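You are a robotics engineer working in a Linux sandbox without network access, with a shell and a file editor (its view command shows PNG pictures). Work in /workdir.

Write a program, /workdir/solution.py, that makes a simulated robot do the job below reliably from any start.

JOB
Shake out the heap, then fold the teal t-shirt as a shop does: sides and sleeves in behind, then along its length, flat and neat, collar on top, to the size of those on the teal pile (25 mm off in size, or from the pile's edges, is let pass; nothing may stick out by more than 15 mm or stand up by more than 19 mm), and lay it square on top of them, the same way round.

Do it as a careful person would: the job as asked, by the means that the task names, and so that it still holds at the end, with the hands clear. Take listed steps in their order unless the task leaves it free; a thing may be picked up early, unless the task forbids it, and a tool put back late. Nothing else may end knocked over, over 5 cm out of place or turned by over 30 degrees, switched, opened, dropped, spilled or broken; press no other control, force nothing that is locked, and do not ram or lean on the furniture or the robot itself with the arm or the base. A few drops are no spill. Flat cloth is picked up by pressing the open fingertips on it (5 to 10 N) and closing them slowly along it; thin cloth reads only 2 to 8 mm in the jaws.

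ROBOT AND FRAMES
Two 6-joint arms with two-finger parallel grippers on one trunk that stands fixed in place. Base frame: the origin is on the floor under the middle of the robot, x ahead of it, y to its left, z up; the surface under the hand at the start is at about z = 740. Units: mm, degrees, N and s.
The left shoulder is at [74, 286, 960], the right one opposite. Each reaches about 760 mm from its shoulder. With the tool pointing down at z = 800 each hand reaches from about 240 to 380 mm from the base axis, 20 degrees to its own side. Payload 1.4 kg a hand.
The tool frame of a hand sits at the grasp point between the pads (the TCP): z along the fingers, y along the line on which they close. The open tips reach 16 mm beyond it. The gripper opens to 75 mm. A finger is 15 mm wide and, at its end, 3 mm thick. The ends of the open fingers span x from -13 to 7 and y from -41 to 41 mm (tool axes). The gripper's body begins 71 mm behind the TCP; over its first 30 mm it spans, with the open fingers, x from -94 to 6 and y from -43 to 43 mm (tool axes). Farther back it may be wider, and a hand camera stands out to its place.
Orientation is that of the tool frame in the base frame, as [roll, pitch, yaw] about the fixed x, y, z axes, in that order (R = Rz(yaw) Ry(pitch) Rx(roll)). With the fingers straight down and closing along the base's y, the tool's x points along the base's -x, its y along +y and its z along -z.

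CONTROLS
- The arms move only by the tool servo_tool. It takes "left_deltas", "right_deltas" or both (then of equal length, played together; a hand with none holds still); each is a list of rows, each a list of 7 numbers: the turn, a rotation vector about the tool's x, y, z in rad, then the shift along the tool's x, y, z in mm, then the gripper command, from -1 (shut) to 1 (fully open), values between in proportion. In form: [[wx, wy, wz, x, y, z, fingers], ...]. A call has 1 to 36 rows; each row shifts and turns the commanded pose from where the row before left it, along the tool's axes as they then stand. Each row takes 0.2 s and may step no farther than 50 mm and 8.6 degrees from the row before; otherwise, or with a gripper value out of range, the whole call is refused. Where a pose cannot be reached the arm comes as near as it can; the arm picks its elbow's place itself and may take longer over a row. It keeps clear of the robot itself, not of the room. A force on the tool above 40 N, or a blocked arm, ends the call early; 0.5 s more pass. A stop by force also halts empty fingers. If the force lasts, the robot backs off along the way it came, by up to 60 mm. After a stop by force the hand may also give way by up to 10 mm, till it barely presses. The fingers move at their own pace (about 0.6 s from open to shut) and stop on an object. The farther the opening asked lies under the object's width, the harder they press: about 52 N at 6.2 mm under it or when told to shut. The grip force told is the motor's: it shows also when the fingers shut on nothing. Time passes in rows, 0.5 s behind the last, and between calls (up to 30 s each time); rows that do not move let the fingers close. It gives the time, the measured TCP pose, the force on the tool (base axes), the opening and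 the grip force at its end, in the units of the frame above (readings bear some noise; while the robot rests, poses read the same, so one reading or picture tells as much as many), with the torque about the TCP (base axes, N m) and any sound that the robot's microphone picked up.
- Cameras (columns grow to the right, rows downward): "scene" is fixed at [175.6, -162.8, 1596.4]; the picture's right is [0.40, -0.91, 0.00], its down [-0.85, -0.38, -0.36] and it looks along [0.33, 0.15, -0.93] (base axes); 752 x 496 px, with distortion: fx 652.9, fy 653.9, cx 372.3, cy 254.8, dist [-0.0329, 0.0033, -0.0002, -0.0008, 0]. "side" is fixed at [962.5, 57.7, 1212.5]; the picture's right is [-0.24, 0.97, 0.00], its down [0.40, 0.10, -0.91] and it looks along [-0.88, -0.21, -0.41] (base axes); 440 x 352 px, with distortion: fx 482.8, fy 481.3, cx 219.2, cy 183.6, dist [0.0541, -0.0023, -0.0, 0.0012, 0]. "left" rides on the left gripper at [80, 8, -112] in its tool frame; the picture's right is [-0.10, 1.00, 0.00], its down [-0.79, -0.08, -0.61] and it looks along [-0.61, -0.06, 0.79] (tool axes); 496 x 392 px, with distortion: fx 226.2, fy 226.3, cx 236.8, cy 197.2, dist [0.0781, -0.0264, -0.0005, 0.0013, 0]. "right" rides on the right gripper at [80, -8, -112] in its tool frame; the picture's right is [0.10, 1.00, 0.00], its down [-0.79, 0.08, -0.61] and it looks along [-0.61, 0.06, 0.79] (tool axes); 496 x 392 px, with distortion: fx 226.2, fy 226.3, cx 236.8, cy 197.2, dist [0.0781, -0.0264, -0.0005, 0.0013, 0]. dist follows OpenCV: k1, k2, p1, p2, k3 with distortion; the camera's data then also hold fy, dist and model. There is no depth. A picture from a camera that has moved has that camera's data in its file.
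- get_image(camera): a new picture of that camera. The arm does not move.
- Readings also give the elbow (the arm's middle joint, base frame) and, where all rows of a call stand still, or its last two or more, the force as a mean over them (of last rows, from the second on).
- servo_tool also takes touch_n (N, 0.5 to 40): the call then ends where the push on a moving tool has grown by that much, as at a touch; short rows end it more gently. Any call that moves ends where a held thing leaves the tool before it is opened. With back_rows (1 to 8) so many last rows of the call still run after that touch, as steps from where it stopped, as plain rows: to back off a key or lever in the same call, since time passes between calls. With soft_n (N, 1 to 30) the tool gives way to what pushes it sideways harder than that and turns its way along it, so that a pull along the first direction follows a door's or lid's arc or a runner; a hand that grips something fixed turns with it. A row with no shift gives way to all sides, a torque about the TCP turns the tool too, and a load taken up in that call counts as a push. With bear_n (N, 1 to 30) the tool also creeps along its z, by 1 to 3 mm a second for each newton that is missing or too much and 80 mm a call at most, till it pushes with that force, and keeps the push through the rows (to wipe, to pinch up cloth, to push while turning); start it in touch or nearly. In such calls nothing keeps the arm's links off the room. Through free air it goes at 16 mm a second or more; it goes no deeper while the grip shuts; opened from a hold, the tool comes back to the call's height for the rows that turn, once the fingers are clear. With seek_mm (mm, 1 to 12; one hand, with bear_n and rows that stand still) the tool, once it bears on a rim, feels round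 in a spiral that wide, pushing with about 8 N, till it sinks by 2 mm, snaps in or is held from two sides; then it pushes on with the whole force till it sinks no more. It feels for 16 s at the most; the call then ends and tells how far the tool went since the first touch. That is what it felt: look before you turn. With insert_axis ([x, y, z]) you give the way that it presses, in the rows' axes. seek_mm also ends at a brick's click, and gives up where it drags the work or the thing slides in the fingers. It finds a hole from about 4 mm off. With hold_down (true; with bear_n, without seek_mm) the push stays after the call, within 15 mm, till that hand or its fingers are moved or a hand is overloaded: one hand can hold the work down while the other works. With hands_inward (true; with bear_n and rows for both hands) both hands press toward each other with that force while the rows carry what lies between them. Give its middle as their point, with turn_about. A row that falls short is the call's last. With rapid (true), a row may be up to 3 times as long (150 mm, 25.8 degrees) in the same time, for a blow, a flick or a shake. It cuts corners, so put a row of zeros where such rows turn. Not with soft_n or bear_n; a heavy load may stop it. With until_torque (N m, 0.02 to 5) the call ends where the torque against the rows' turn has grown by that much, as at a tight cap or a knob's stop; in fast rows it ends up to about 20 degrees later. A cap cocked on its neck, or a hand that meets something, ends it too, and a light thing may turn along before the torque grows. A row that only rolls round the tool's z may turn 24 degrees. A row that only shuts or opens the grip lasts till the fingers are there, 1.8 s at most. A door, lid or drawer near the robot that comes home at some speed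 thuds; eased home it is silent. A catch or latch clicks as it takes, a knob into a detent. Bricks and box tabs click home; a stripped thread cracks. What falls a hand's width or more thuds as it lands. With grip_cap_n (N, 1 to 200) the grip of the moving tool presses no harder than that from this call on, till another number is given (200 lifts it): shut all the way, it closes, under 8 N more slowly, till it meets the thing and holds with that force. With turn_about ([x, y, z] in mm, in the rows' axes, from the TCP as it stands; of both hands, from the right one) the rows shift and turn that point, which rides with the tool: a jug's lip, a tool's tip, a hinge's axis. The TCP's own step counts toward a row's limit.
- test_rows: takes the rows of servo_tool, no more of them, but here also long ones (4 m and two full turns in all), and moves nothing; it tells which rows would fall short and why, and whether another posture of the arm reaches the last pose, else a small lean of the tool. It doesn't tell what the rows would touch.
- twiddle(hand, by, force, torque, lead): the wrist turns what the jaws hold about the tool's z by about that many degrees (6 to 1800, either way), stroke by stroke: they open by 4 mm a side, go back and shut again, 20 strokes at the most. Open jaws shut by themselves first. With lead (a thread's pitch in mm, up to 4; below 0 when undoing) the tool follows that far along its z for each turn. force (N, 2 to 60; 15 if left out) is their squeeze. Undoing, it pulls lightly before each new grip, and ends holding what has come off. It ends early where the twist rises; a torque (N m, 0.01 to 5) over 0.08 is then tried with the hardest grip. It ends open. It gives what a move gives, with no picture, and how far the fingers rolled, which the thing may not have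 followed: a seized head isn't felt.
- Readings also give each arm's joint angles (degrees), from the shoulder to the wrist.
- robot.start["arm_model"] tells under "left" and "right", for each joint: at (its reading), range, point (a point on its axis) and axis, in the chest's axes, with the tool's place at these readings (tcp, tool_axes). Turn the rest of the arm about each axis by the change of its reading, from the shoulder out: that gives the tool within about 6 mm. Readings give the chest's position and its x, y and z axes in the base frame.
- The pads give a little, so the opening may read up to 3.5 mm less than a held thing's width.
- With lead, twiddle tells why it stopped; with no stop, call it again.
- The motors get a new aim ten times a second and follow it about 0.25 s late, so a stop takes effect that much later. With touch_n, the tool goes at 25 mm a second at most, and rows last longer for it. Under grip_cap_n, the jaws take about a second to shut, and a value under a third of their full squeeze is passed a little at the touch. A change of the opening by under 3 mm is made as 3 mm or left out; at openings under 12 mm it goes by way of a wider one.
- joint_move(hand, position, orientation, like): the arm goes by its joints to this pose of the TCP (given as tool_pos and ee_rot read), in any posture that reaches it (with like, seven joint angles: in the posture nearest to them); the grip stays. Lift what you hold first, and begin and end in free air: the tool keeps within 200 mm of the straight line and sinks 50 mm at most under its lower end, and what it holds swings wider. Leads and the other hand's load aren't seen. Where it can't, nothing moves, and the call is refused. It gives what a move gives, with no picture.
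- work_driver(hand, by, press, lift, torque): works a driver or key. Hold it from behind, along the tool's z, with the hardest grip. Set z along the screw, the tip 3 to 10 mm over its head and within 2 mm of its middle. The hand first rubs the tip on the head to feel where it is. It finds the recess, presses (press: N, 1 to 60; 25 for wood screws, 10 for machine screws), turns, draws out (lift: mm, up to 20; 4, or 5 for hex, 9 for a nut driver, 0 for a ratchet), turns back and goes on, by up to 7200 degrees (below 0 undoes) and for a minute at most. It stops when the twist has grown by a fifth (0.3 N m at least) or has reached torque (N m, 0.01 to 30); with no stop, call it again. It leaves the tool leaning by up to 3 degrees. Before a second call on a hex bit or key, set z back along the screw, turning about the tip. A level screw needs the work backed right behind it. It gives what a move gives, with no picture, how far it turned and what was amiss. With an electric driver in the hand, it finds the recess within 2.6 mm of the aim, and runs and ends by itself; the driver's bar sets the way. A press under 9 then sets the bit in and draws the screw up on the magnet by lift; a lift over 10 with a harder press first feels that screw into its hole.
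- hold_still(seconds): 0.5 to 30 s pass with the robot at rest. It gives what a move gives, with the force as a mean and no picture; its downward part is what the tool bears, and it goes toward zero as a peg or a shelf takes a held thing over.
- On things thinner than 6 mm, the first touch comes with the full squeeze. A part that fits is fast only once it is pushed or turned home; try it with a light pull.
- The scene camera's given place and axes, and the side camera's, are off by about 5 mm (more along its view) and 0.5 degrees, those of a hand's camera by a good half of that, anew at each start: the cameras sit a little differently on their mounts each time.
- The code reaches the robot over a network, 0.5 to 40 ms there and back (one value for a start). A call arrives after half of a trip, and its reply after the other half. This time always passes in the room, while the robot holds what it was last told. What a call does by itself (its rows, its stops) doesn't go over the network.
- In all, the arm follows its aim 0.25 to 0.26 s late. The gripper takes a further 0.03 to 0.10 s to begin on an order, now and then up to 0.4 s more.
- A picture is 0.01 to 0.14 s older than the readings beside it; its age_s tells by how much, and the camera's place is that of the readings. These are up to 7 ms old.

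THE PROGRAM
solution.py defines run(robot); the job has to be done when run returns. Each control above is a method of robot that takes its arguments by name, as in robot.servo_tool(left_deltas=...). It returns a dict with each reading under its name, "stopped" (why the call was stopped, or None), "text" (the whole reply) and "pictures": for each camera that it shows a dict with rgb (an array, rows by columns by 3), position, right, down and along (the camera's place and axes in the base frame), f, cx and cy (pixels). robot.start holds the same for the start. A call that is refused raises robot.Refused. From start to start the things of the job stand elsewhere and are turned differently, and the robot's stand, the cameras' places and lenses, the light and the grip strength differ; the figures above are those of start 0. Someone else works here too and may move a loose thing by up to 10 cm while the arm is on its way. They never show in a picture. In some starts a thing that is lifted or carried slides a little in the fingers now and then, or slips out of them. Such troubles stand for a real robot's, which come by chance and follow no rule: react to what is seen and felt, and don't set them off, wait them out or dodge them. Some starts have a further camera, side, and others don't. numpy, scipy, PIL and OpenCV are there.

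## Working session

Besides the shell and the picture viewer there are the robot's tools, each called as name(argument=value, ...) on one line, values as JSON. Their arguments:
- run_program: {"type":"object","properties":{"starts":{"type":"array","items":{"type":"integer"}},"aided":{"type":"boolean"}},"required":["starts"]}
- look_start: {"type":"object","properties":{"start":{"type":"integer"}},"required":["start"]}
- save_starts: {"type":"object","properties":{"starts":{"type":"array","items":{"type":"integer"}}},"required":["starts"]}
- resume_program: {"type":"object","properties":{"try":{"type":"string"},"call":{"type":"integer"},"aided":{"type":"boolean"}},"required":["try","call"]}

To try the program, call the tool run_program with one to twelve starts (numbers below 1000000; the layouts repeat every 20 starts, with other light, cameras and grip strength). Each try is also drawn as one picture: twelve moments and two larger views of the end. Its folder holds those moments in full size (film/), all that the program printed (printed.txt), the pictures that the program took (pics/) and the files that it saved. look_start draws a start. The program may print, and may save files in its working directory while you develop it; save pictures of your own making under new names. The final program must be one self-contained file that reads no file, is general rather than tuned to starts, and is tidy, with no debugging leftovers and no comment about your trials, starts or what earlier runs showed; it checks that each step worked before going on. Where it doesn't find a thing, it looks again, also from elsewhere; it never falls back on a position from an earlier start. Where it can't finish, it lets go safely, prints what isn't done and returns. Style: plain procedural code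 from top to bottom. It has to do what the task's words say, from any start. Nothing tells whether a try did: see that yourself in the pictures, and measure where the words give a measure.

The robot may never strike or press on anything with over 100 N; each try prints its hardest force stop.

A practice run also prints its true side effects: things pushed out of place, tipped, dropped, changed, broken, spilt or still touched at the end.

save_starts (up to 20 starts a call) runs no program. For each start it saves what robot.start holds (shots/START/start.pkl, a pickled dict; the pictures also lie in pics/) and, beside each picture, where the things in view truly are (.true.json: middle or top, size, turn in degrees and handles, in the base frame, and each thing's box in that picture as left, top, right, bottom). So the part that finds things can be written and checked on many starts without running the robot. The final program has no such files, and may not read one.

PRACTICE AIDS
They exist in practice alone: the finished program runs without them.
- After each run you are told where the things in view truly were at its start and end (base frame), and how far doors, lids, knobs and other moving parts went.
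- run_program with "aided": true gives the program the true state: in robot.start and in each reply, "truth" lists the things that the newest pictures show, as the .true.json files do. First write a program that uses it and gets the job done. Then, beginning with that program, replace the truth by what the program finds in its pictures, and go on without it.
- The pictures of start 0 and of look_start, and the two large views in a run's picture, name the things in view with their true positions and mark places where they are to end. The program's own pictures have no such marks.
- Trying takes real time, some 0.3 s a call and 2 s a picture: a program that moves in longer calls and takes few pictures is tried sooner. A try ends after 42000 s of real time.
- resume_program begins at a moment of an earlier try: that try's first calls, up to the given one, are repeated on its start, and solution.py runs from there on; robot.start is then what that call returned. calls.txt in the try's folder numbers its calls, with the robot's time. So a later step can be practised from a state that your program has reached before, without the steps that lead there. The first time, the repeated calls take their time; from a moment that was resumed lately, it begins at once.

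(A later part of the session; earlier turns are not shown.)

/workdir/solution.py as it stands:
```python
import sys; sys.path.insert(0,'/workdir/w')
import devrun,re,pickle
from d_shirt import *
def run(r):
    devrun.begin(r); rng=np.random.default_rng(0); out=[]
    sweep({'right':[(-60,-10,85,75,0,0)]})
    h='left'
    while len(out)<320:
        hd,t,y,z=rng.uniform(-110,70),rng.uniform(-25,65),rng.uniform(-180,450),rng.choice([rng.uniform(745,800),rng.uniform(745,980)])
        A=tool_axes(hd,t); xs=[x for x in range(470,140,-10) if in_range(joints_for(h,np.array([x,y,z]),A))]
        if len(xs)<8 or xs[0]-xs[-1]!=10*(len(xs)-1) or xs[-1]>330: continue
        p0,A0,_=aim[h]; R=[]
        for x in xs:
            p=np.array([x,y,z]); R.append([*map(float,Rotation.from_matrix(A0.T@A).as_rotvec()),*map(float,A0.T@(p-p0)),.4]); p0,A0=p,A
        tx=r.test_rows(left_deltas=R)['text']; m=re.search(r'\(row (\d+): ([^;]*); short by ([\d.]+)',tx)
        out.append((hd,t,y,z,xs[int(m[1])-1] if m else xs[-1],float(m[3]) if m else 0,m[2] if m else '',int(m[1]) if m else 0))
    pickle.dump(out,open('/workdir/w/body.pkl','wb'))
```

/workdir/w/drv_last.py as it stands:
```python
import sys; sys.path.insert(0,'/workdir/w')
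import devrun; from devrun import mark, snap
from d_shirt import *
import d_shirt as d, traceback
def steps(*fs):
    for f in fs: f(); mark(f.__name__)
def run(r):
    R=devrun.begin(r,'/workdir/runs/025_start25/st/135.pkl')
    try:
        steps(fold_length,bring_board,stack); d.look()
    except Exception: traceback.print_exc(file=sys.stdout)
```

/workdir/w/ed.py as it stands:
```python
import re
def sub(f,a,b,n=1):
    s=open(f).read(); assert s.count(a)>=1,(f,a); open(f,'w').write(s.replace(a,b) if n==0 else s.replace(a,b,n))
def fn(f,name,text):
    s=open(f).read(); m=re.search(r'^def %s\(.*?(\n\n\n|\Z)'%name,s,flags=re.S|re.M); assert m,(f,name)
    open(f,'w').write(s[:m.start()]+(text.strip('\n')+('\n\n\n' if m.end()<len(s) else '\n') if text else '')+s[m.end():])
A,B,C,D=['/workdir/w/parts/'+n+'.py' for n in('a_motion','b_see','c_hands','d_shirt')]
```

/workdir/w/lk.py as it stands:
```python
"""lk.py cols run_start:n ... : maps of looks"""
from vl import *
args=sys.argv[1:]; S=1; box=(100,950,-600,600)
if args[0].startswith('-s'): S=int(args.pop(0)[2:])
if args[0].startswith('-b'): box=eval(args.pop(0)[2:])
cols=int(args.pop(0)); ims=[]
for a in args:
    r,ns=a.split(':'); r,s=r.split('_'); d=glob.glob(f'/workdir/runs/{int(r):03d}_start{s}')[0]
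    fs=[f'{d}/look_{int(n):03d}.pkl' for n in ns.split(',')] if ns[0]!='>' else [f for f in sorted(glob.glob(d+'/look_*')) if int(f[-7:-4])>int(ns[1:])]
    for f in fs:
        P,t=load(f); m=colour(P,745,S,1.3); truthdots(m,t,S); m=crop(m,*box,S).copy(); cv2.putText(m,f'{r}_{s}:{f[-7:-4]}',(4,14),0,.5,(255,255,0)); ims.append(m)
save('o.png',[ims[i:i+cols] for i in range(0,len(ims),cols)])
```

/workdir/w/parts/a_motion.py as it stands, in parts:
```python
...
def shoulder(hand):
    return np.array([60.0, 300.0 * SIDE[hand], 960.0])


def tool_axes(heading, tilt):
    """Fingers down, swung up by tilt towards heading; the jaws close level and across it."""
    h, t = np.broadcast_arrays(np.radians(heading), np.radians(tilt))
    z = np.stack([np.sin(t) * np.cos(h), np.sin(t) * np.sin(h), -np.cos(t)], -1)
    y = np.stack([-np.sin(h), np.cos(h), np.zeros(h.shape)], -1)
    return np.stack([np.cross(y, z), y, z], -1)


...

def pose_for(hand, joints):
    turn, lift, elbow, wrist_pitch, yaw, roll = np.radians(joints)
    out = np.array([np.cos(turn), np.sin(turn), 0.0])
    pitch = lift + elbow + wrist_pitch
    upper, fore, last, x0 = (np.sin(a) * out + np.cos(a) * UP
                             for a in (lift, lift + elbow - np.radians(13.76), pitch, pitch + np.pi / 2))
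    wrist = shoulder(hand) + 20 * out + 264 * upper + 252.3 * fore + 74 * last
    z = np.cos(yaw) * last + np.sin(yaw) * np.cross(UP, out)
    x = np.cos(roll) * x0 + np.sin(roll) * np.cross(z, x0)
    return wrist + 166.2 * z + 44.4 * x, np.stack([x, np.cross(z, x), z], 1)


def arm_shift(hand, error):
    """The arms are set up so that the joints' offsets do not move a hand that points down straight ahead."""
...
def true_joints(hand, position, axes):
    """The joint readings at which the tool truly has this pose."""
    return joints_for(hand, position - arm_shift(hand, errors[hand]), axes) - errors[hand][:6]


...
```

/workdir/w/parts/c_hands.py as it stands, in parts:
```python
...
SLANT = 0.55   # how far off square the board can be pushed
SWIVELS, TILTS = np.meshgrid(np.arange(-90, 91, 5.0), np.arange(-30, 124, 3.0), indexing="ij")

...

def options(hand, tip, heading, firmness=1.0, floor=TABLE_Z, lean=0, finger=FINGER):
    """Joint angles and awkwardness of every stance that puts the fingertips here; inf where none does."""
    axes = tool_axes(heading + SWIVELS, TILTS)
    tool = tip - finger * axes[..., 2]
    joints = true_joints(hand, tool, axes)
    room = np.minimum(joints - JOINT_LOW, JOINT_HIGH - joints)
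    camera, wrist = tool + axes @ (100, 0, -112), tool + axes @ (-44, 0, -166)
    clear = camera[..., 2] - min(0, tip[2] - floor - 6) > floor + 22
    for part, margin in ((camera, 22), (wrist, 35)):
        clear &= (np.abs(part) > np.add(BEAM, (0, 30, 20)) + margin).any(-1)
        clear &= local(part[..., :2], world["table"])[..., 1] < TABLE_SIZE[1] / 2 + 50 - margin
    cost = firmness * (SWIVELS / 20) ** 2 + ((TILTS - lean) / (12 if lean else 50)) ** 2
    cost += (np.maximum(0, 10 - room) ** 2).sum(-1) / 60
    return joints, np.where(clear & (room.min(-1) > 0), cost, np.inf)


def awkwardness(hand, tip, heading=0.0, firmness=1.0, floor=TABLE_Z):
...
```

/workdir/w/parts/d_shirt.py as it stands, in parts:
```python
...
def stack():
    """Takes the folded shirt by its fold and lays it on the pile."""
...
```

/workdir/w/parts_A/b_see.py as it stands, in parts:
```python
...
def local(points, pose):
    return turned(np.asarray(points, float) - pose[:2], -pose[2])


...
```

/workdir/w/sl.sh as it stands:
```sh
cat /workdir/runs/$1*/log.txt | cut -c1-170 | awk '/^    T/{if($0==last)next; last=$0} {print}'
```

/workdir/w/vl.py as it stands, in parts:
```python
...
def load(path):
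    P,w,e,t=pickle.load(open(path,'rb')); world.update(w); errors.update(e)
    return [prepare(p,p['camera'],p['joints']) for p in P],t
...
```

```bash
cd /workdir/w && cat > t_body.py <<'E'
from vl import *
import collections
O=pickle.load(open('body.pkl','rb')); print(collections.Counter(o[6] for o in O))
B=[o for o in O if 'body' in o[6] and o[7]>1]
rows=[]
for hd,t,y,z,x,s,_,_ in B:
    A=tool_axes(hd,t); p=np.array([x+s,y,z]); rows.append([hd,t,*p,*(p+A@(80,8,-112)),*(p+A@(-44,0,-100))])
rows=np.array(rows); print(len(rows)); print(rows[np.argsort(rows[:,7])][::3].round().astype(int))
E
python3 t_body.py
```

```text
Counter({"the arm would meet the robot's body": 203, '': 117})
203
[[ -96   63  204 -110  752  226   24  732  211  -42  837]
 [-108   59  190  -29  760  240   99  750  209   30  849]
 [  16   57  297 -172  768  163 -203  763  240 -188  860]
 [-100   45  205  -39  753  237   93  775  212    1  854]
 [ -40   55  273  -37  779  172   57  778  229   -1  873]
 [  19   36  315  101  745  189   66  790  294   94  852]
 [  14   43  323 -133  766  190 -157  792  287 -141  869]
 [  18   40  318  227  762  189  193  798  290  218  867]
 [ -44   51  283 -179  794  189  -78  802  246 -144  891]
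 [   5   36  320  172  766  189  169  810  297  170  873]
 [  32   25  298  -40  748  192  -97  815  296  -41  857]
 [  42   36  293   52  777  191  -29  820  276   37  883]
 [   7   46  324    5  801  188   -4  822  283    0  902]
 [  56   37  269  244  784  189  139  826  255  223  891]
 [ -55   18  243  -13  747  186   81  829  250  -23  855]
 [  21   18  297  -86  750  191 -117  832  308  -82  858]
 [  35   19  286  443  755  190  384  835  293  448  864]
 [ -29   25  291  304  771  190  369  838  288  305  880]
 [ -26   26  297  174  775  192  235  840  293  176  884]
 [ -45   13  252  161  751  185  239  843  267  146  858]
 [  20   22  302   15  772  190  -17  845  305   16  881]
 [  31   19  292   86  765  192   36  846  300   91  874]
 [ -33   50  302 -171  839  191  -90  849  261 -144  936]
 [-107   26  199  -60  787  242   53  853  200  -56  896]
 [  43   14  266   34  765  184  -31  855  280   47  873]
 [ -50    6  202  424  754  150  500  857  223  399  858]
 [ -24   27  296  305  797  188  363  859  290  308  906]
 [  39   24  277  234  790  180  166  860  277  234  899]
 [ -95   15  206    3  774  223  109  861  205  -12  882]
 [  -1   23  295  423  789  178  432  862  297  423  899]
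 [ -51   28  250  -52  803  179   49  863  244  -45  912]
 [   7    5  246  352  761  157  350  866  281  357  864]
 [ -71   35  208  -48  822  173   77  868  201  -28  929]
 [   8   -9  167  116  749  104  116  872  225  124  841]
 [-101   -5  223 -128  753  244  -60  872  213 -179  849]
 [ -60    7  204  183  774  164  269  875  219  157  879]
 [ -85  -18  202  109  746  206  152  877  208   37  828]
 [  40    4  198  213  775  126  162  881  226  236  878]
 [ -42    5  199  413  778  137  479  882  225  390  882]
 [  39  -24  171   50  749  145   39  884  234  101  823]
 [-103   -8  228 -123  763  250  -63  885  215 -179  856]
 [ -46    0  197  280  776  147  342  888  228  248  876]
 [ -41   14  197  128  799  124  203  889  211  115  906]
 [  45   -1  195  244  776  134  194  889  227  276  876]
 [ -77   -3  201  281  774  192  355  890  212  233  871]
 [  56    5  205  302  787  148  232  891  224  330  891]
 [ -61    5  203  -17  787  167   65  892  220  -48  891]
 [ -83   -7  201   92  773  200  158  894  208   37  867]
 [ -90   13  189   70  804  197  173  895  189   49  911]
 [ -49  -24  177  407  763  165  433  897  230  346  836]
 [   7    5  182  -23  795   92  -27  899  216  -19  899]
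 [ -61  -21  189  186  768  180  220  902  226  119  846]
 [ -22  -10  172  -30  779  119    0  903  228  -53  870]
 [  60   -7  198  143  783  158   90  904  226  191  877]
 [ -42  -14  181   89  779  149  128  908  231   44  865]
 [ -56  -20  185  392  777  171  427  910  228  330  855]
 [  -4  -15  172  242  788  124  253  917  240  236  874]
 [ -49  -10  188  275  794  155  325  918  228  230  885]
 [ -86    3  184   56  819  187  141  928  186   16  921]
 [  -7   64  234  347  954  100  371  932  165  355 1038]
 [  32   -3  205  372  824  139  341  941  248  398  921]
 [ -57   14  192  177  852  142  269  942  203  161  960]
 [ -47  -15  173   -5  819  146   36  948  220  -54  905]
 [  57  -19  174  350  826  146  322  958  214  412  906]
 [  37   -3  208  362  858  144  323  974  247  391  956]
 [ -54   -1  171  364  865  132  432  978  197  327  964]
 [ -83   -4  167  281  866  166  353  983  173  230  962]
 [ -21  -10  159  244  912  107  273 1037  216  223 1003]]
```

```bash
cd /workdir/w && cat >> t_body.py <<'E'
from scipy.optimize import least_squares
P=rows[:,2:5]; A=tool_axes(rows[:,0],rows[:,1])
def dist(pt,c):
    q=P+A@pt; return np.sqrt((q[:,0]-c[0]).clip(0)**2+(q[:,2]-c[1])**2+(np.abs(q[:,1])-c[2]).clip(0)**2)
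def res(v): return np.min([dist(v[3:6],v)-v[6],dist(v[7:10],v)-v[10],dist(v[11:14],v)-v[14]],0)
v0=np.array([128,822,400,80,8,-112,64,-44,0,-90,90,-5,0,-20,60.])
f=least_squares(lambda v:np.r_[res(v),0.05*(v-v0)],v0); print(f.x,np.percentile(res(f.x),[0,5,50,95,100]))
v=np.array([125,822,400,80,8,-112,66,-40,0,-80,95,0,0,-10,60.]); print(np.percentile(res(v),[0,5,50,95,100]))
E
python3 t_body.py | tail -2
```

```text
[  81.6  831.6  405.9  110.4    7.1 -137.8   80.4  -32.6    4.8 -103.8  143.5   -2.4    7.5    5.9  104.6] [-23.8 -12.9  -0.1  12.3  40.2]
[-20.6 -11.6   0.8  33.8  65.8]
```

```bash
cd /workdir/w && cat >> t_body.py <<'E'
c=P+A@(80,0,-112); b=P+A@(-44,0,-100)
ok=(np.abs(c)>(198,490,890)).any(1)&(np.abs(b)>(250,540,1060)).any(1); print('missed',rows[ok].round())
S=pickle.load(open('/workdir/runs/031_start25/st/146.pkl','rb')); p,R,_=S['aim']['left']; print(p,p+R@(80,0,-112),S['errors']['left'])
E
python3 t_body.py | sed -n '/missed/,$p'
```

```text
missed []
[ 287.7 -128.   747.8] [183.4 -46.3 785. ] [-0.1 -0.5 -0.1  6.6 -1.2 -1.4 -0.  -0.6  2.4 -0.2 -0.1 -0.  -0.2  2.2  2.9]
```

```bash
cd /workdir/w && cat > e1.py <<'E'
from ed import *
fn(A,'pose_for','''
def pose_for(hand, joints):
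    """The pose for one set of joint angles, or for a stack of them."""
    turn, lift, elbow, wrist_pitch, yaw, roll = np.split(np.radians(joints), 6, -1)
    out = np.cos(turn) * (1, 0, 0) + np.sin(turn) * (0, 1, 0)
    pitch = lift + elbow + wrist_pitch
    upper, fore, last, x0 = (np.sin(a) * out + np.cos(a) * UP
                             for a in (lift, lift + elbow - np.radians(13.76), pitch, pitch + np.pi / 2))
    wrist = shoulder(hand) + 20 * out + 264 * upper + 252.3 * fore + 74 * last
    z = np.cos(yaw) * last + np.sin(yaw) * np.cross(UP, out)
    x = np.cos(roll) * x0 + np.sin(roll) * np.cross(z, x0)
    return wrist + 166.2 * z + 44.4 * x, np.stack([x, np.cross(z, x), z], -1)
''')
fn(C,'options','''
def options(hand, tip, heading, firmness=1.0, floor=TABLE_Z, lean=0, finger=FINGER):
    """Joint angles and awkwardness of every stance that puts the fingertips here; inf where none does."""
    axes = tool_axes(heading + SWIVELS, TILTS)
    joints = true_joints(hand, tip - finger * axes[..., 2], axes)
    room = np.minimum(joints - JOINT_LOW, JOINT_HIGH - joints)
    clear = max(tip[2], floor + 6) + axes[..., 2, :] @ (100, 0, -112 - finger) > floor + 22
    tool, axes = pose_for(hand, joints)
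    for part, keep_out, girth in BULKY_PARTS:
        place = tool + axes @ part
        clear &= (np.abs(place) > keep_out).any(-1)
        clear &= local(place[..., :2], world["table"])[..., 1] < TABLE_SIZE[1] / 2 + 60 - girth
    cost = firmness * (SWIVELS / 20) ** 2 + ((TILTS - lean) / (12 if lean else 50)) ** 2
    cost += (np.maximum(0, 10 - room) ** 2).sum(-1) / 60
    return joints, np.where(clear & (room.min(-1) > 0), cost, np.inf)
''')
sub(C,'SWIVELS, TILTS =','''# The hand's camera and body: where they are on the tool, how far the robot's beam keeps them off, and their girth.
BULKY_PARTS = (((80, 0, -112), (201, 490, 892), 30), ((-44, 0, -100), (252, 540, 1060), 55))
SWIVELS, TILTS =''')
E
python3 e1.py; python3 t_fake.py 20 21 24 25 27 32 38 39 2>&1 | grep -v '^  [a-z<]\|^tuck\|^diag\|^shou\|^line\|^near\|^strip\|^pack\|^outs'| cut -c1-200; cp drv_last.py ../solution.py
```

```text
== 20 [ 554.4 -423.   -14.6] [ 405. -410.   -7.]
board goal [ 436.  -215.1   -7.3] True True
== 21 [ 539.6 -382.8   -7.8] [ 440. -390.    0.]
board goal [ 454.2 -187.2   -3.9] True True
== 24 [ 535.8 -423.8  -12. ] [ 440. -430.    0.]
board goal [ 429.9 -217.3   -6. ] True True
== 25 [ 524.2 -399.2   -9. ] [ 440. -410.    0.]
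board goal [ 464.9 -198.8   -4.5] True True
== 27 [ 521.7 -416.4  -12. ] [ 440. -420.    0.]
board goal [ 416.6 -211.9   -6. ] True True
== 32 [ 648.3 -148.8   14.1] [ 440. -260.    0.]
board goal [ 479.3 -192.2    0. ] True True
== 38 [ 637.7 -214.6   10. ] [ 440. -260.    0.]
board goal [ 468.7 -193.     0. ] True True
== 39 [ 664.4 -174.6   11.9] [ 450. -250.    2.]
board goal [ 478.1 -193.     0. ] True True
```

resume_program(try="025_start25", call=135, aided=true)

```text
start 25: the program ran to its end; ended at 282 s after 56 calls; force stops 0; side effects: shirt board was pushed out of place; picture: runs/033_start25/film.png
truly, at the start (base frame, mm): teal t-shirt middle [487.0, -131.0, 784.0], its own corners (two of the hem, then the upper outer ends) [[493.0, -37.0, 744.0], [504.0, -144.0, 742.0], [375.0, -33.0, 752.0], [557.0, -72.0, 741.0]], the middle of its top edge [440.0, -235.0, 745.0], 12% lying open
truly, at the end (base frame, mm): teal t-shirt middle [455.0, 167.0, 754.0], its own corners (two of the hem, then the upper outer ends) [[516.0, 244.0, 750.0], [534.0, 10.0, 747.0], [578.0, 22.0, 751.0], [522.0, 224.0, 741.0]], the middle of its top edge [662.0, 184.0, 743.0], 37% lying open; folded teal t-shirt middle [460.0, -204.0, 777.0], turned -95.0 degrees; folded teal t-shirt middle [466.0, -209.0, 758.0], turned -97.0 degrees; shirt board middle [468.0, -208.0, 744.0], turned -96.0 degrees; smoked cupboard door middle [-28.0, 478.0, 1228.0], turned to 0.0 degrees (shut 0.0, open 110.0)
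truly, parts that move: smoked cupboard door turns from 0 (shut) to 110 (open) degrees: 0 at the start, 0 to 0 on the way, 0 at the end
```

```bash
cd /workdir; sh w/sl.sh 033 | grep -v '^#.*w0.0$' | cut -c1-160; python3 w/lk.py -s2 -b200,800,-450,400 2 '33_25:>143'; ls runs/033*
```

```text
LOOK 142
    T [[403, -404, 742], [448, -402, 742], [403, 145, 745], [470, 150, 741]] neck [440, 246, 742] open 0.51 top 769.0
strip [ 402.5 -408.8   -2.4] 0.729957805907173 [(-42, 0), (-34, 0), (-22, -1), (-18, 1), (-10, -1), (2, -5)] 4.0 3.0
#143 2r 212.7s 8R  |l 292,-133,844 e1,-2,9 F-0,1,2 w52.8 |r 539,-129,818 e1,-1,2 F2,-0,2 w52.4
#144 3r 213.6s 2  |l 292,-134,792 e1,-4,9 F-0,-0,2 w52.8 |r 538,-129,770 e1,-1,6 F-2,-0,1 w52.4
#145 9r 214.8s 3  |l 300,-145,780 e9,-18,33 F-2,1,7 w52.8 |r 552,-124,754 e16,4,26 F-3,-1,7 w52.4
#146 22r 216.9s 1  |l 307,-145,781 e17,-17,33 F-1,2,8 w3.4 |r 555,-122,753 e18,6,26 F-1,0,7 w3.0
#147 14r 218.1s 3  |l 294,-125,831 e8,3,-6 F-0,0,-1 w3.4 |r 536,-130,806 e-5,-1,-8 F0,0,-1 w3.0
    T [[383, -386, 742], [449, -380, 742], [403, 120, 745], [470, 124, 741]] neck [438, 221, 742] open 0.47 top 812.0
#148 25r 221.0s 11  |l 304,12,1171 e4,2,0 F-1,1,-3 w3.4 |r 537,-53,1137 e-4,6,-3 F-6,-3,-5 w3.0
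    T [[339, 1, 855], [517, -47, 840], [484, -24, 821], [333, 2, 824]] neck [406, 12, 770] open 0.11 top 1150.0
#151 29r 224.4s 12  |l 496,263,1178 e-9,-16,2 F-4,-3,-5 w3.4 |r 488,38,1147 e-0,12,-1 F3,4,0 w3.0
    T [[483, 228, 874], [501, 45, 851], [502, 77, 827], [479, 226, 836]] neck [512, 190, 778] open 0.1 top 1163.0
#154 21r 226.9s 9R  |l 694,250,1154 e-6,-11,-4 F-6,-1,-3 w3.4 |r 694,23,1119 e-5,12,0 F-4,-2,-1 w2.9
    T [[740, 198, 847], [731, -10, 839], [746, 18, 816], [744, 195, 806]] neck [777, 148, 759] open 0.12 top 1142.0
#155 43r 230.7s 16R  |l 321,277,783 e6,-5,8 F-1,-2,3 w3.2 |r 301,48,769 e7,8,3 F1,5,-0 w2.9
    T [[516, 244, 750], [534, 10, 747], [577, 22, 751], [522, 224, 741]] neck [662, 184, 743] open 0.36 top 788.0
#158 10r 231.7s 1  |l 318,280,781 e3,-3,6 F-1,0,1 w30.2 |r 298,44,768 e4,4,3 F0,1,-0 w29.8
#159 11r 233.3s 5  |l 315,283,957 e-2,0,-3 F0,-0,-1 w30.2 |r 295,38,944 e-1,-1,-7 F-2,-1,-2 w29.8
#160 2r 235.3s 7R  |l 333,259,1113 e-1,-2,2 F-2,0,-3 w30.2 |r 336,-298,1113 e-1,2,2 F0,0,1 w29.8
MARK fold_length 160 00:23:31
    T [[516, 244, 750], [534, 10, 747], [578, 22, 751], [522, 224, 741]] neck [662, 184, 743] open 0.37 top 794.0
    board [366.0, -615.0, 744.0] -1.0 [ 362.4 -616.5   -1.1]
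board goal [ 462.2 -197.5   -4.4] True True
LOOK 172
LOOK 184
MARK bring_board 184 00:24:18
    board [468.0, -208.0, 744.0] -6.0 [ 465.7 -208.6   -6. ]
LOOK 191
Traceback (most recent call last):
  File "solution.py", line 10, in run
    steps(fold_length,bring_board,stack); d.look()
    ~~~~~^^^^^^^^^^^^^^^^^^^^^^^^^^^^^^^
  File "solution.py", line 6, in steps
    for f in fs: f(); mark(f.__name__)
                 ~^^
  File "/workdir/w/parts/d_shirt.py", line 339, in stack
    pose, (right, far, left, near) = find_packet(pictures)
                                     ~~~~~~~~~~~^^^^^^^^^^
  File "/workdir/w/parts/d_shirt.py", line 330, in find_packet
    edges = [edge_at(field, pose, a, b) for a, b in zip(corners, corners[1:])]
             ~~~~~~~^^^^^^^^^^^^^^^^^^^
  File "/workdir/w/parts/d_shirt.py", line 261, in edge_at
    raise Trouble("an edge of the shirt is not where it should be")
a_motion.Trouble: an edge of the shirt is not where it should be
calls.txt
film
film.png
log.txt
look_142.pkl
look_172.pkl
look_184.pkl
look_191.pkl
pics
printed.txt
snap_149_side.png
snap_150_scene.png
snap_152_side.png
snap_153_scene.png
snap_156_side.png
snap_157_scene.png
solution.py
st
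```

```bash
cd /workdir && python3 w/lk.py -s3 -b230,730,-400,380 1 '33_25:191'; cat w/t3.py; python3 w/t3.py 3 runs/033*/snap*side.png runs/033*/snap*scene.png
```

```text
import sys,glob,cv2; from u import tile
fs=sum([sorted(glob.glob(a)) for a in sys.argv[2:]],[]); print(fs)
cv2.imwrite('/workdir/w/o.png',tile([cv2.imread(f) for f in fs],int(sys.argv[1])))
['runs/033_start25/snap_149_side.png', 'runs/033_start25/snap_152_side.png', 'runs/033_start25/snap_156_side.png', 'runs/033_start25/snap_150_scene.png', 'runs/033_start25/snap_153_scene.png', 'runs/033_start25/snap_157_scene.png']
```

View /workdir/w/o.png

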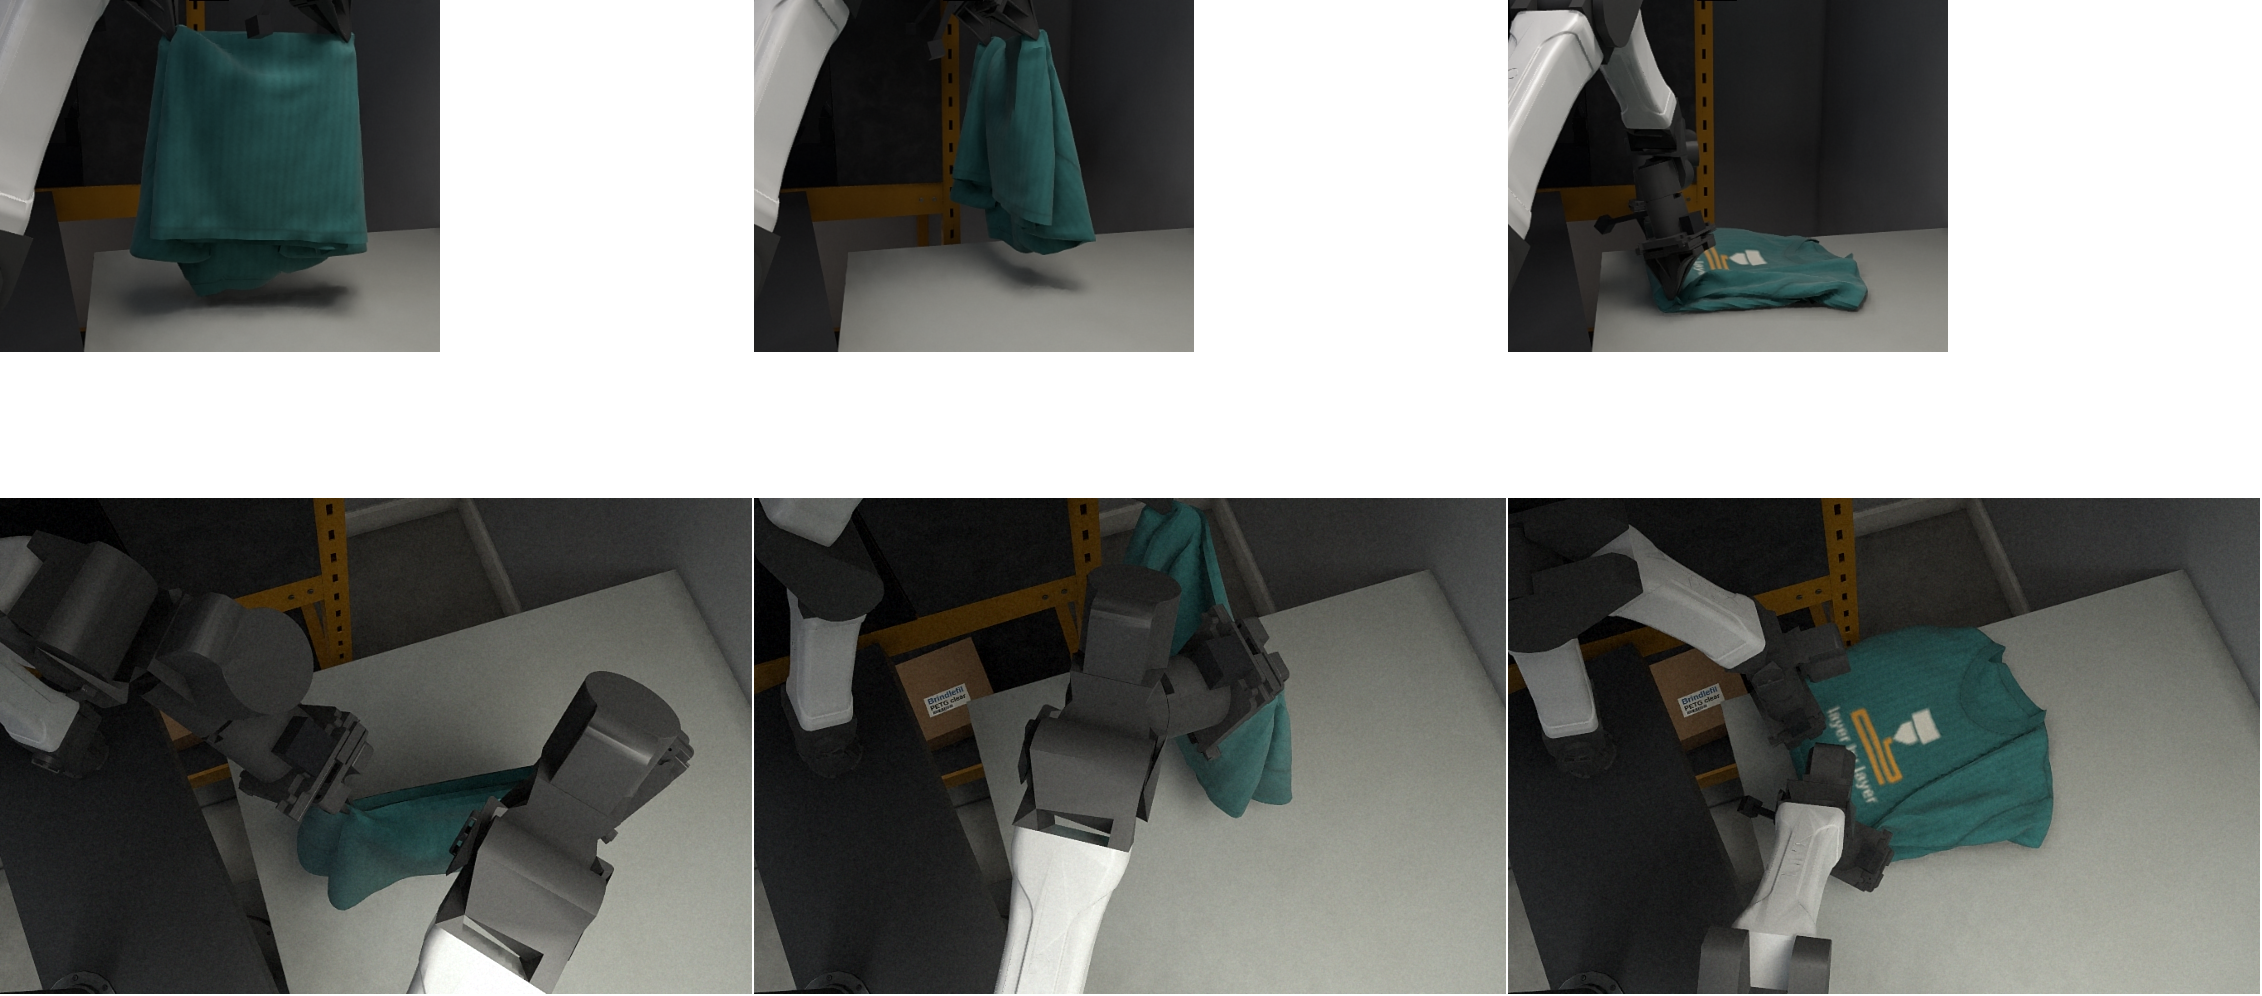

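View /workdir/w/t.png

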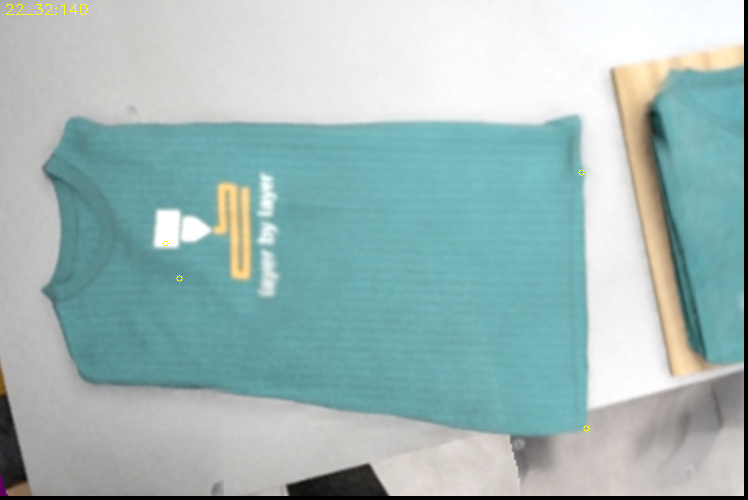

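```bash
cd /workdir && sh w/sl.sh 025_start25 | sed -n '/^#9[3-6] /,+1p;/^#11[0-3] /,+1p' | cut -c1-140;  sh w/sl.sh 025_start32 | sed -n '/^#10[7-9] /,+1p;/^LOOK 119/,+1p;/^#12[3-6] /,+1p' | cut -c1-140; cp -r w/parts w/parts_B
```

```text
#93 5r 128.8s 1  |l 428,189,1336 e2,-16,-7 F0,-3,1 w3.4 |r 441,-404,1309 e-2,14,1 F-2,4,-4 w3.0
line 593.8473802598905
#94 22r 131.8s 12R  |l 427,194,1341 e-1,-11,-2 F-1,-2,-5 w3.4 |r 435,-402,1304 e-8,16,-4 F-1,1,-1 w3.0
    T [[433, -403, 1301], [523, -364, 922], [535, 156, 820], [446, 127, 1171]] neck [419, 226, 1170] open 0.22 top 1344.0
#95 16r 133.9s 6R  |l 735,192,1081 e1,-11,-10 F1,-2,-0 w3.4 |r 744,-395,1039 e2,18,-16 F0,2,1 w3.0
    T [[745, -391, 1041], [840, -370, 742], [936, 116, 741], [770, 133, 921]] neck [743, 218, 921] open 0.27 top 1086.0
#96 29r 137.7s 16R  |l 306,181,775 e10,-9,5 F2,-1,0 w3.4 |r 301,-399,767 e4,8,3 F1,2,2 w3.0
    T [[293, -400, 759], [721, -392, 742], [857, 135, 748], [392, 148, 741]] neck [498, 250, 742] open 0.85 top 785.0
#110 60r 159.7s 1  |l 386,219,758 e8,-9,17 F1,-1,10 w8.4 |r 420,-376,757 e2,4,19 F-1,1,8 w3.2
#111 21r 162.0s 8R  |l 521,220,1020 e0,-7,-0 F-4,-0,-3 w3.2 |r 551,-382,1001 e-4,3,-1 F-5,2,-4 w3.2
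#113 27r 165.0s 12  |l 312,208,774 e4,-3,3 F-2,0,1 w3.2 |r 342,-391,762 e3,2,3 F0,1,3 w3.2
    T [[396, -403, 742], [632, -412, 742], [788, 120, 748], [460, 155, 741]] neck [428, 243, 748] open 0.72 top 777.0
#107 21r 145.8s 12R  |l 431,352,1323 e1,-19,-10 F1,-3,-0 w2.7 |r 439,-261,1295 e1,19,-7 F0,2,0 w2.9
    T [[446, -255, 1303], [586, -209, 885], [604, 326, 814], [423, 277, 1173]] neck [474, 407, 1156] open 0.29 top 1335.0
#108 15r 148.0s 6R  |l 748,343,1082 e4,-12,-1 F0,-2,0 w2.7 |r 748,-248,1051 e-1,18,-3 F4,2,-1 w2.9
    T [[748, -244, 1069], [883, -220, 743], [954, 261, 743], [766, 281, 933]] neck [797, 406, 932] open 0.29 top 1099.0
#109 26r 151.9s 16R  |l 297,350,772 e4,-12,3 F1,-2,0 w2.7 |r 306,-260,769 e9,9,4 F1,2,1 w2.9
    T [[310, -257, 754], [730, -258, 748], [858, 265, 750], [347, 236, 741]] neck [501, 389, 742] open 0.9 top 775.0
LOOK 119
inspect [ 503.6 -260.3    1.1] 1.0 [ 526.2 -259.9    1.9] 0.9795918367346939 print 0.3781979977753059
#123 11r 169.5s 1  |l 386,374,757 e6,-4,16 F-0,0,7 w3.0 |r 423,-252,758 e5,5,16 F-1,1,7 w2.9
#124 19r 171.7s 8R  |l 518,388,1018 e1,-7,3 F-1,-0,-1 w3.0 |r 551,-238,1009 e-2,8,5 F-4,1,-3 w2.9
#126 30r 174.7s 12  |l 306,382,773 e2,-5,4 F-1,-2,-0 w3.0 |r 347,-254,761 e6,4,5 F-0,1,2 w2.9
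    T [[392, -252, 742], [618, -267, 742], [776, 261, 750], [465, 283, 741]] neck [420, 394, 743] open 0.7 top 776.0
```

```bash
cd /workdir; ls; ls w w/parts; wc -l w/parts/*; cat w/parts/a_motion.py
```

```text
pics
runs
shots
solution.py
start0
w
w:
__pycache__
body.pkl
cal0.png
cal1.py
cal13.png
cal19.png
cal3.png
cal4.png
cal7.png
cal9.pkl
cal_20.pkl
cal_21.pkl
cal_22.pkl
cal_24.pkl
cal_25.pkl
cal_27.pkl
cal_29.pkl
cal_32.pkl
cal_33.pkl
cal_34.pkl
cal_38.pkl
cal_39.pkl
dev.py
devlog.py
devrun.py
drv_full.py
drv_last.py
drv_probe.py
e1.py
ed.py
fake.py
jo10.pkl
jo9.pkl
kin.py
lg.py
lk.py
m_scene0.png
m_scene1.png
m_side.png
mk.py
mont.py
ms.sh
o.png
o1
o2
parts
parts_A
parts_B
probe.py
sight.pkl
sl.sh
surv.py
surv2.py
t.png
t1.py
t2.py
t3.py
t4.py
t5.py
t6.py
t7.py
t_bed.py
t_body.py
t_cal.py
t_fake.py
t_jo.py
t_jo2.py
t_jo3.py
t_jo4.py
t_jo5.py
t_jo6.py
t_jo7.py
t_jo8.py
t_m.py
t_ov.py
u.py
v.png
v1.png
v1.py
v2.png
v2.py
v3.py
v4.py
v5.py
v6.py
vl.py

w/parts:
__pycache__
a_motion.py
b_see.py
c_hands.py
d_shirt.py
      0 w/parts/__pycache__
    171 w/parts/a_motion.py
    299 w/parts/b_see.py
    207 w/parts/c_hands.py
    356 w/parts/d_shirt.py
   1033 total
import re

import cv2
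import numpy as np
from scipy import ndimage
from scipy.optimize import least_squares
from scipy.spatial.transform import Rotation

TABLE_Z = 740.0
HANDS = ("left", "right")
SIDE = {"left": 1.0, "right": -1.0}
UP = np.array([0.0, 0.0, 1.0])

# Joint ranges that are used (turntable, shoulder, elbow, wrist pitch, wrist yaw, roll).
JOINT_LOW = np.array([-100, -80, 27, -84, -80, -115.0])
JOINT_HIGH = np.array([100, 112, 160, 85, 80, 115.0])
REST = {"left": (-8, -10, 85, 75, 0, 0), "right": (0, -10, 85, 75, 0, 0)}

robot = None
aim = {}        # hand -> [position, rotation, grip], as last commanded
readings = {}   # the newest readings
holding = set()   # the hands that hold cloth
# How things truly stand against their readings. For a hand: the six joints' offsets (degrees) and the
# arm's shift (mm); then, for every camera, its turn (degrees) and shift (mm) on its mount.
errors = {"left": np.zeros(15), "right": np.zeros(15), "scene": np.zeros(6)}


class Trouble(Exception):
    """A step did not work; the hands let go and the job is looked at anew."""


# ---------------------------------------------------------------- arm geometry

def unit(degrees):
    return np.array([np.cos(np.radians(degrees)), np.sin(np.radians(degrees))])


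def bearing(v):
    return np.degrees(np.arctan2(v[1], v[0]))


def wrap(degrees):
    return (degrees + 180) % 360 - 180


def at_height(xy, z):
    return np.array([xy[0], xy[1], z], float)


def shoulder(hand):
    return np.array([60.0, 300.0 * SIDE[hand], 960.0])


def tool_axes(heading, tilt):
    """Fingers down, swung up by tilt towards heading; the jaws close level and across it."""
    h, t = np.broadcast_arrays(np.radians(heading), np.radians(tilt))
    z = np.stack([np.sin(t) * np.cos(h), np.sin(t) * np.sin(h), -np.cos(t)], -1)
    y = np.stack([-np.sin(h), np.cos(h), np.zeros(h.shape)], -1)
    return np.stack([np.cross(y, z), y, z], -1)


def joints_for(hand, position, axes):
    """Joint angles for one pose, or for a stack of poses."""
    x, z = axes[..., 0], axes[..., 2]
    wrist = position - 166.2 * z - 44.4 * x - shoulder(hand)
    turn = np.arctan2(wrist[..., 1], wrist[..., 0])
    out = np.stack([np.cos(turn), np.sin(turn), np.zeros(turn.shape)], -1)
    yaw = np.arcsin(np.clip((z * np.cross(UP, out)).sum(-1), -1, 1))
    pitch = (np.arctan2((z * out).sum(-1), z[..., 2]) + np.pi / 2) % (2 * np.pi) - np.pi / 2
    r = np.hypot(wrist[..., 0], wrist[..., 1]) - 20 - 74 * np.sin(pitch)
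    h = wrist[..., 2] - 74 * np.cos(pitch)
    bend = np.arccos(np.clip((r * r + h * h - 264 ** 2 - 252.3 ** 2) / (2 * 264 * 252.3), -1, 1))
    lift = np.arctan2(r, h) - np.arctan2(252.3 * np.sin(bend), 264 + 252.3 * np.cos(bend))
    elbow = bend + np.radians(13.76)
    x0 = np.cos(pitch)[..., None] * out - np.sin(pitch)[..., None] * UP
    roll = np.arctan2((x * np.cross(z, x0)).sum(-1), (x * x0).sum(-1))
    return np.degrees(np.stack([turn, lift, elbow, pitch - lift - elbow, yaw, roll], -1))


def pose_for(hand, joints):
    """The pose for one set of joint angles, or for a stack of them."""
    turn, lift, elbow, wrist_pitch, yaw, roll = np.split(np.radians(joints), 6, -1)
    out = np.cos(turn) * (1, 0, 0) + np.sin(turn) * (0, 1, 0)
    pitch = lift + elbow + wrist_pitch
    upper, fore, last, x0 = (np.sin(a) * out + np.cos(a) * UP
                             for a in (lift, lift + elbow - np.radians(13.76), pitch, pitch + np.pi / 2))
    wrist = shoulder(hand) + 20 * out + 264 * upper + 252.3 * fore + 74 * last
    z = np.cos(yaw) * last + np.sin(yaw) * np.cross(UP, out)
    x = np.cos(roll) * x0 + np.sin(roll) * np.cross(z, x0)
    return wrist + 166.2 * z + 44.4 * x, np.stack([x, np.cross(z, x), z], -1)


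def arm_shift(hand, error):
    """The arms are set up so that the joints' offsets do not move a hand that points down straight ahead."""
    ahead = np.array([0, 20, 108, 52, 0, 0.0])
    return error[6:9] + pose_for(hand, ahead)[0] - pose_for(hand, ahead + error[:6])[0]


def true_pose(hand, joints, error=None):
    error = errors[hand] if error is None else error
    position, axes = pose_for(hand, joints + error[:6])
    return position + arm_shift(hand, error), axes


def true_joints(hand, position, axes):
    """The joint readings at which the tool truly has this pose."""
    return joints_for(hand, position - arm_shift(hand, errors[hand]), axes) - errors[hand][:6]


def in_range(joints):
    return ((joints >= JOINT_LOW) & (joints <= JOINT_HIGH)).all(-1)


# ---------------------------------------------------------------- moving

def measured(hand):
    return np.array(readings[hand + "_tool_pos"], float)


def adopt_measured(hand):
    aim[hand][0] = measured(hand)
    aim[hand][1] = Rotation.from_euler("xyz", readings[hand + "_ee_rot"], degrees=True).as_matrix()


def play(poses, grip=None):
    """Runs the hands through their poses, one a row, and checks that they got there."""
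    done = 0
    while done < len(next(iter(poses.values()))):
        deltas = {}
        for hand, path in poses.items():
            rows = []
            for position, axes in path[done:done + 36]:
                last_position, last_axes, last_grip = aim[hand]
                aim[hand] = [position, axes, last_grip if grip is None or hand in holding else grip]
                rows.append([*Rotation.from_matrix(last_axes.T @ axes).as_rotvec(),
                             *(last_axes.T @ (position - last_position)), aim[hand][2]])
            deltas[hand + "_deltas"] = np.array(rows, float).tolist()
        steps = np.vstack(list(deltas.values()))
        rapid = bool(np.linalg.norm(steps[:, 3:6], axis=1).max() > 49
                     or np.linalg.norm(steps[:, :3], axis=1).max() > np.radians(8.4))
        reply = robot.servo_tool(rapid=rapid, **deltas)
        readings.update(reply)
        short = re.search(r"out of reach\D*(\d+)", reply["text"])   # such a row is the call's last
        done += int(short[1]) if short else len(rows)
        missed = max(np.linalg.norm(measured(hand) - path[done - 1][0]) for hand, path in poses.items())
        if reply["stopped"] or short or missed > 70:
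            for hand in poses:
                adopt_measured(hand)
            if reply["stopped"] or missed > 40:
                raise Trouble(reply["stopped"] or "an arm fell short of its aim")
        for hand in holding:
            if readings[hand + "_grip_width"] < 0.5:
                raise Trouble(f"the {hand} hand has lost the cloth")


def sweep(routes, pace=100, grip=None, rest=0):
    """Moves the hands together through lists of joint angles, at most pace mm a row."""
    current = {hand: joints_for(hand, *aim[hand][:2]) for hand in routes}
    poses = {hand: [] for hand in routes}
    for leg in zip(*routes.values()):
        goal = dict(zip(routes, np.array(leg, float)))
        count = 1
        for hand in routes:
            samples = [pose_for(hand, q) for q in np.linspace(current[hand], goal[hand], 7)]
            for (p0, r0), (p1, r1) in zip(samples, samples[1:]):
                turn = np.degrees(Rotation.from_matrix(r0.T @ r1).magnitude())
                count = max(count, int(np.ceil(6 * max(np.linalg.norm(p1 - p0) / pace, turn / 20))))
        for hand in routes:
            poses[hand] += [pose_for(hand, q) for q in np.linspace(current[hand], goal[hand], count + 1)[1:]]
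        current = goal
    play({hand: path + path[-1:] * rest for hand, path in poses.items()}, grip)wc: w/parts/__pycache__: Is a directory
```

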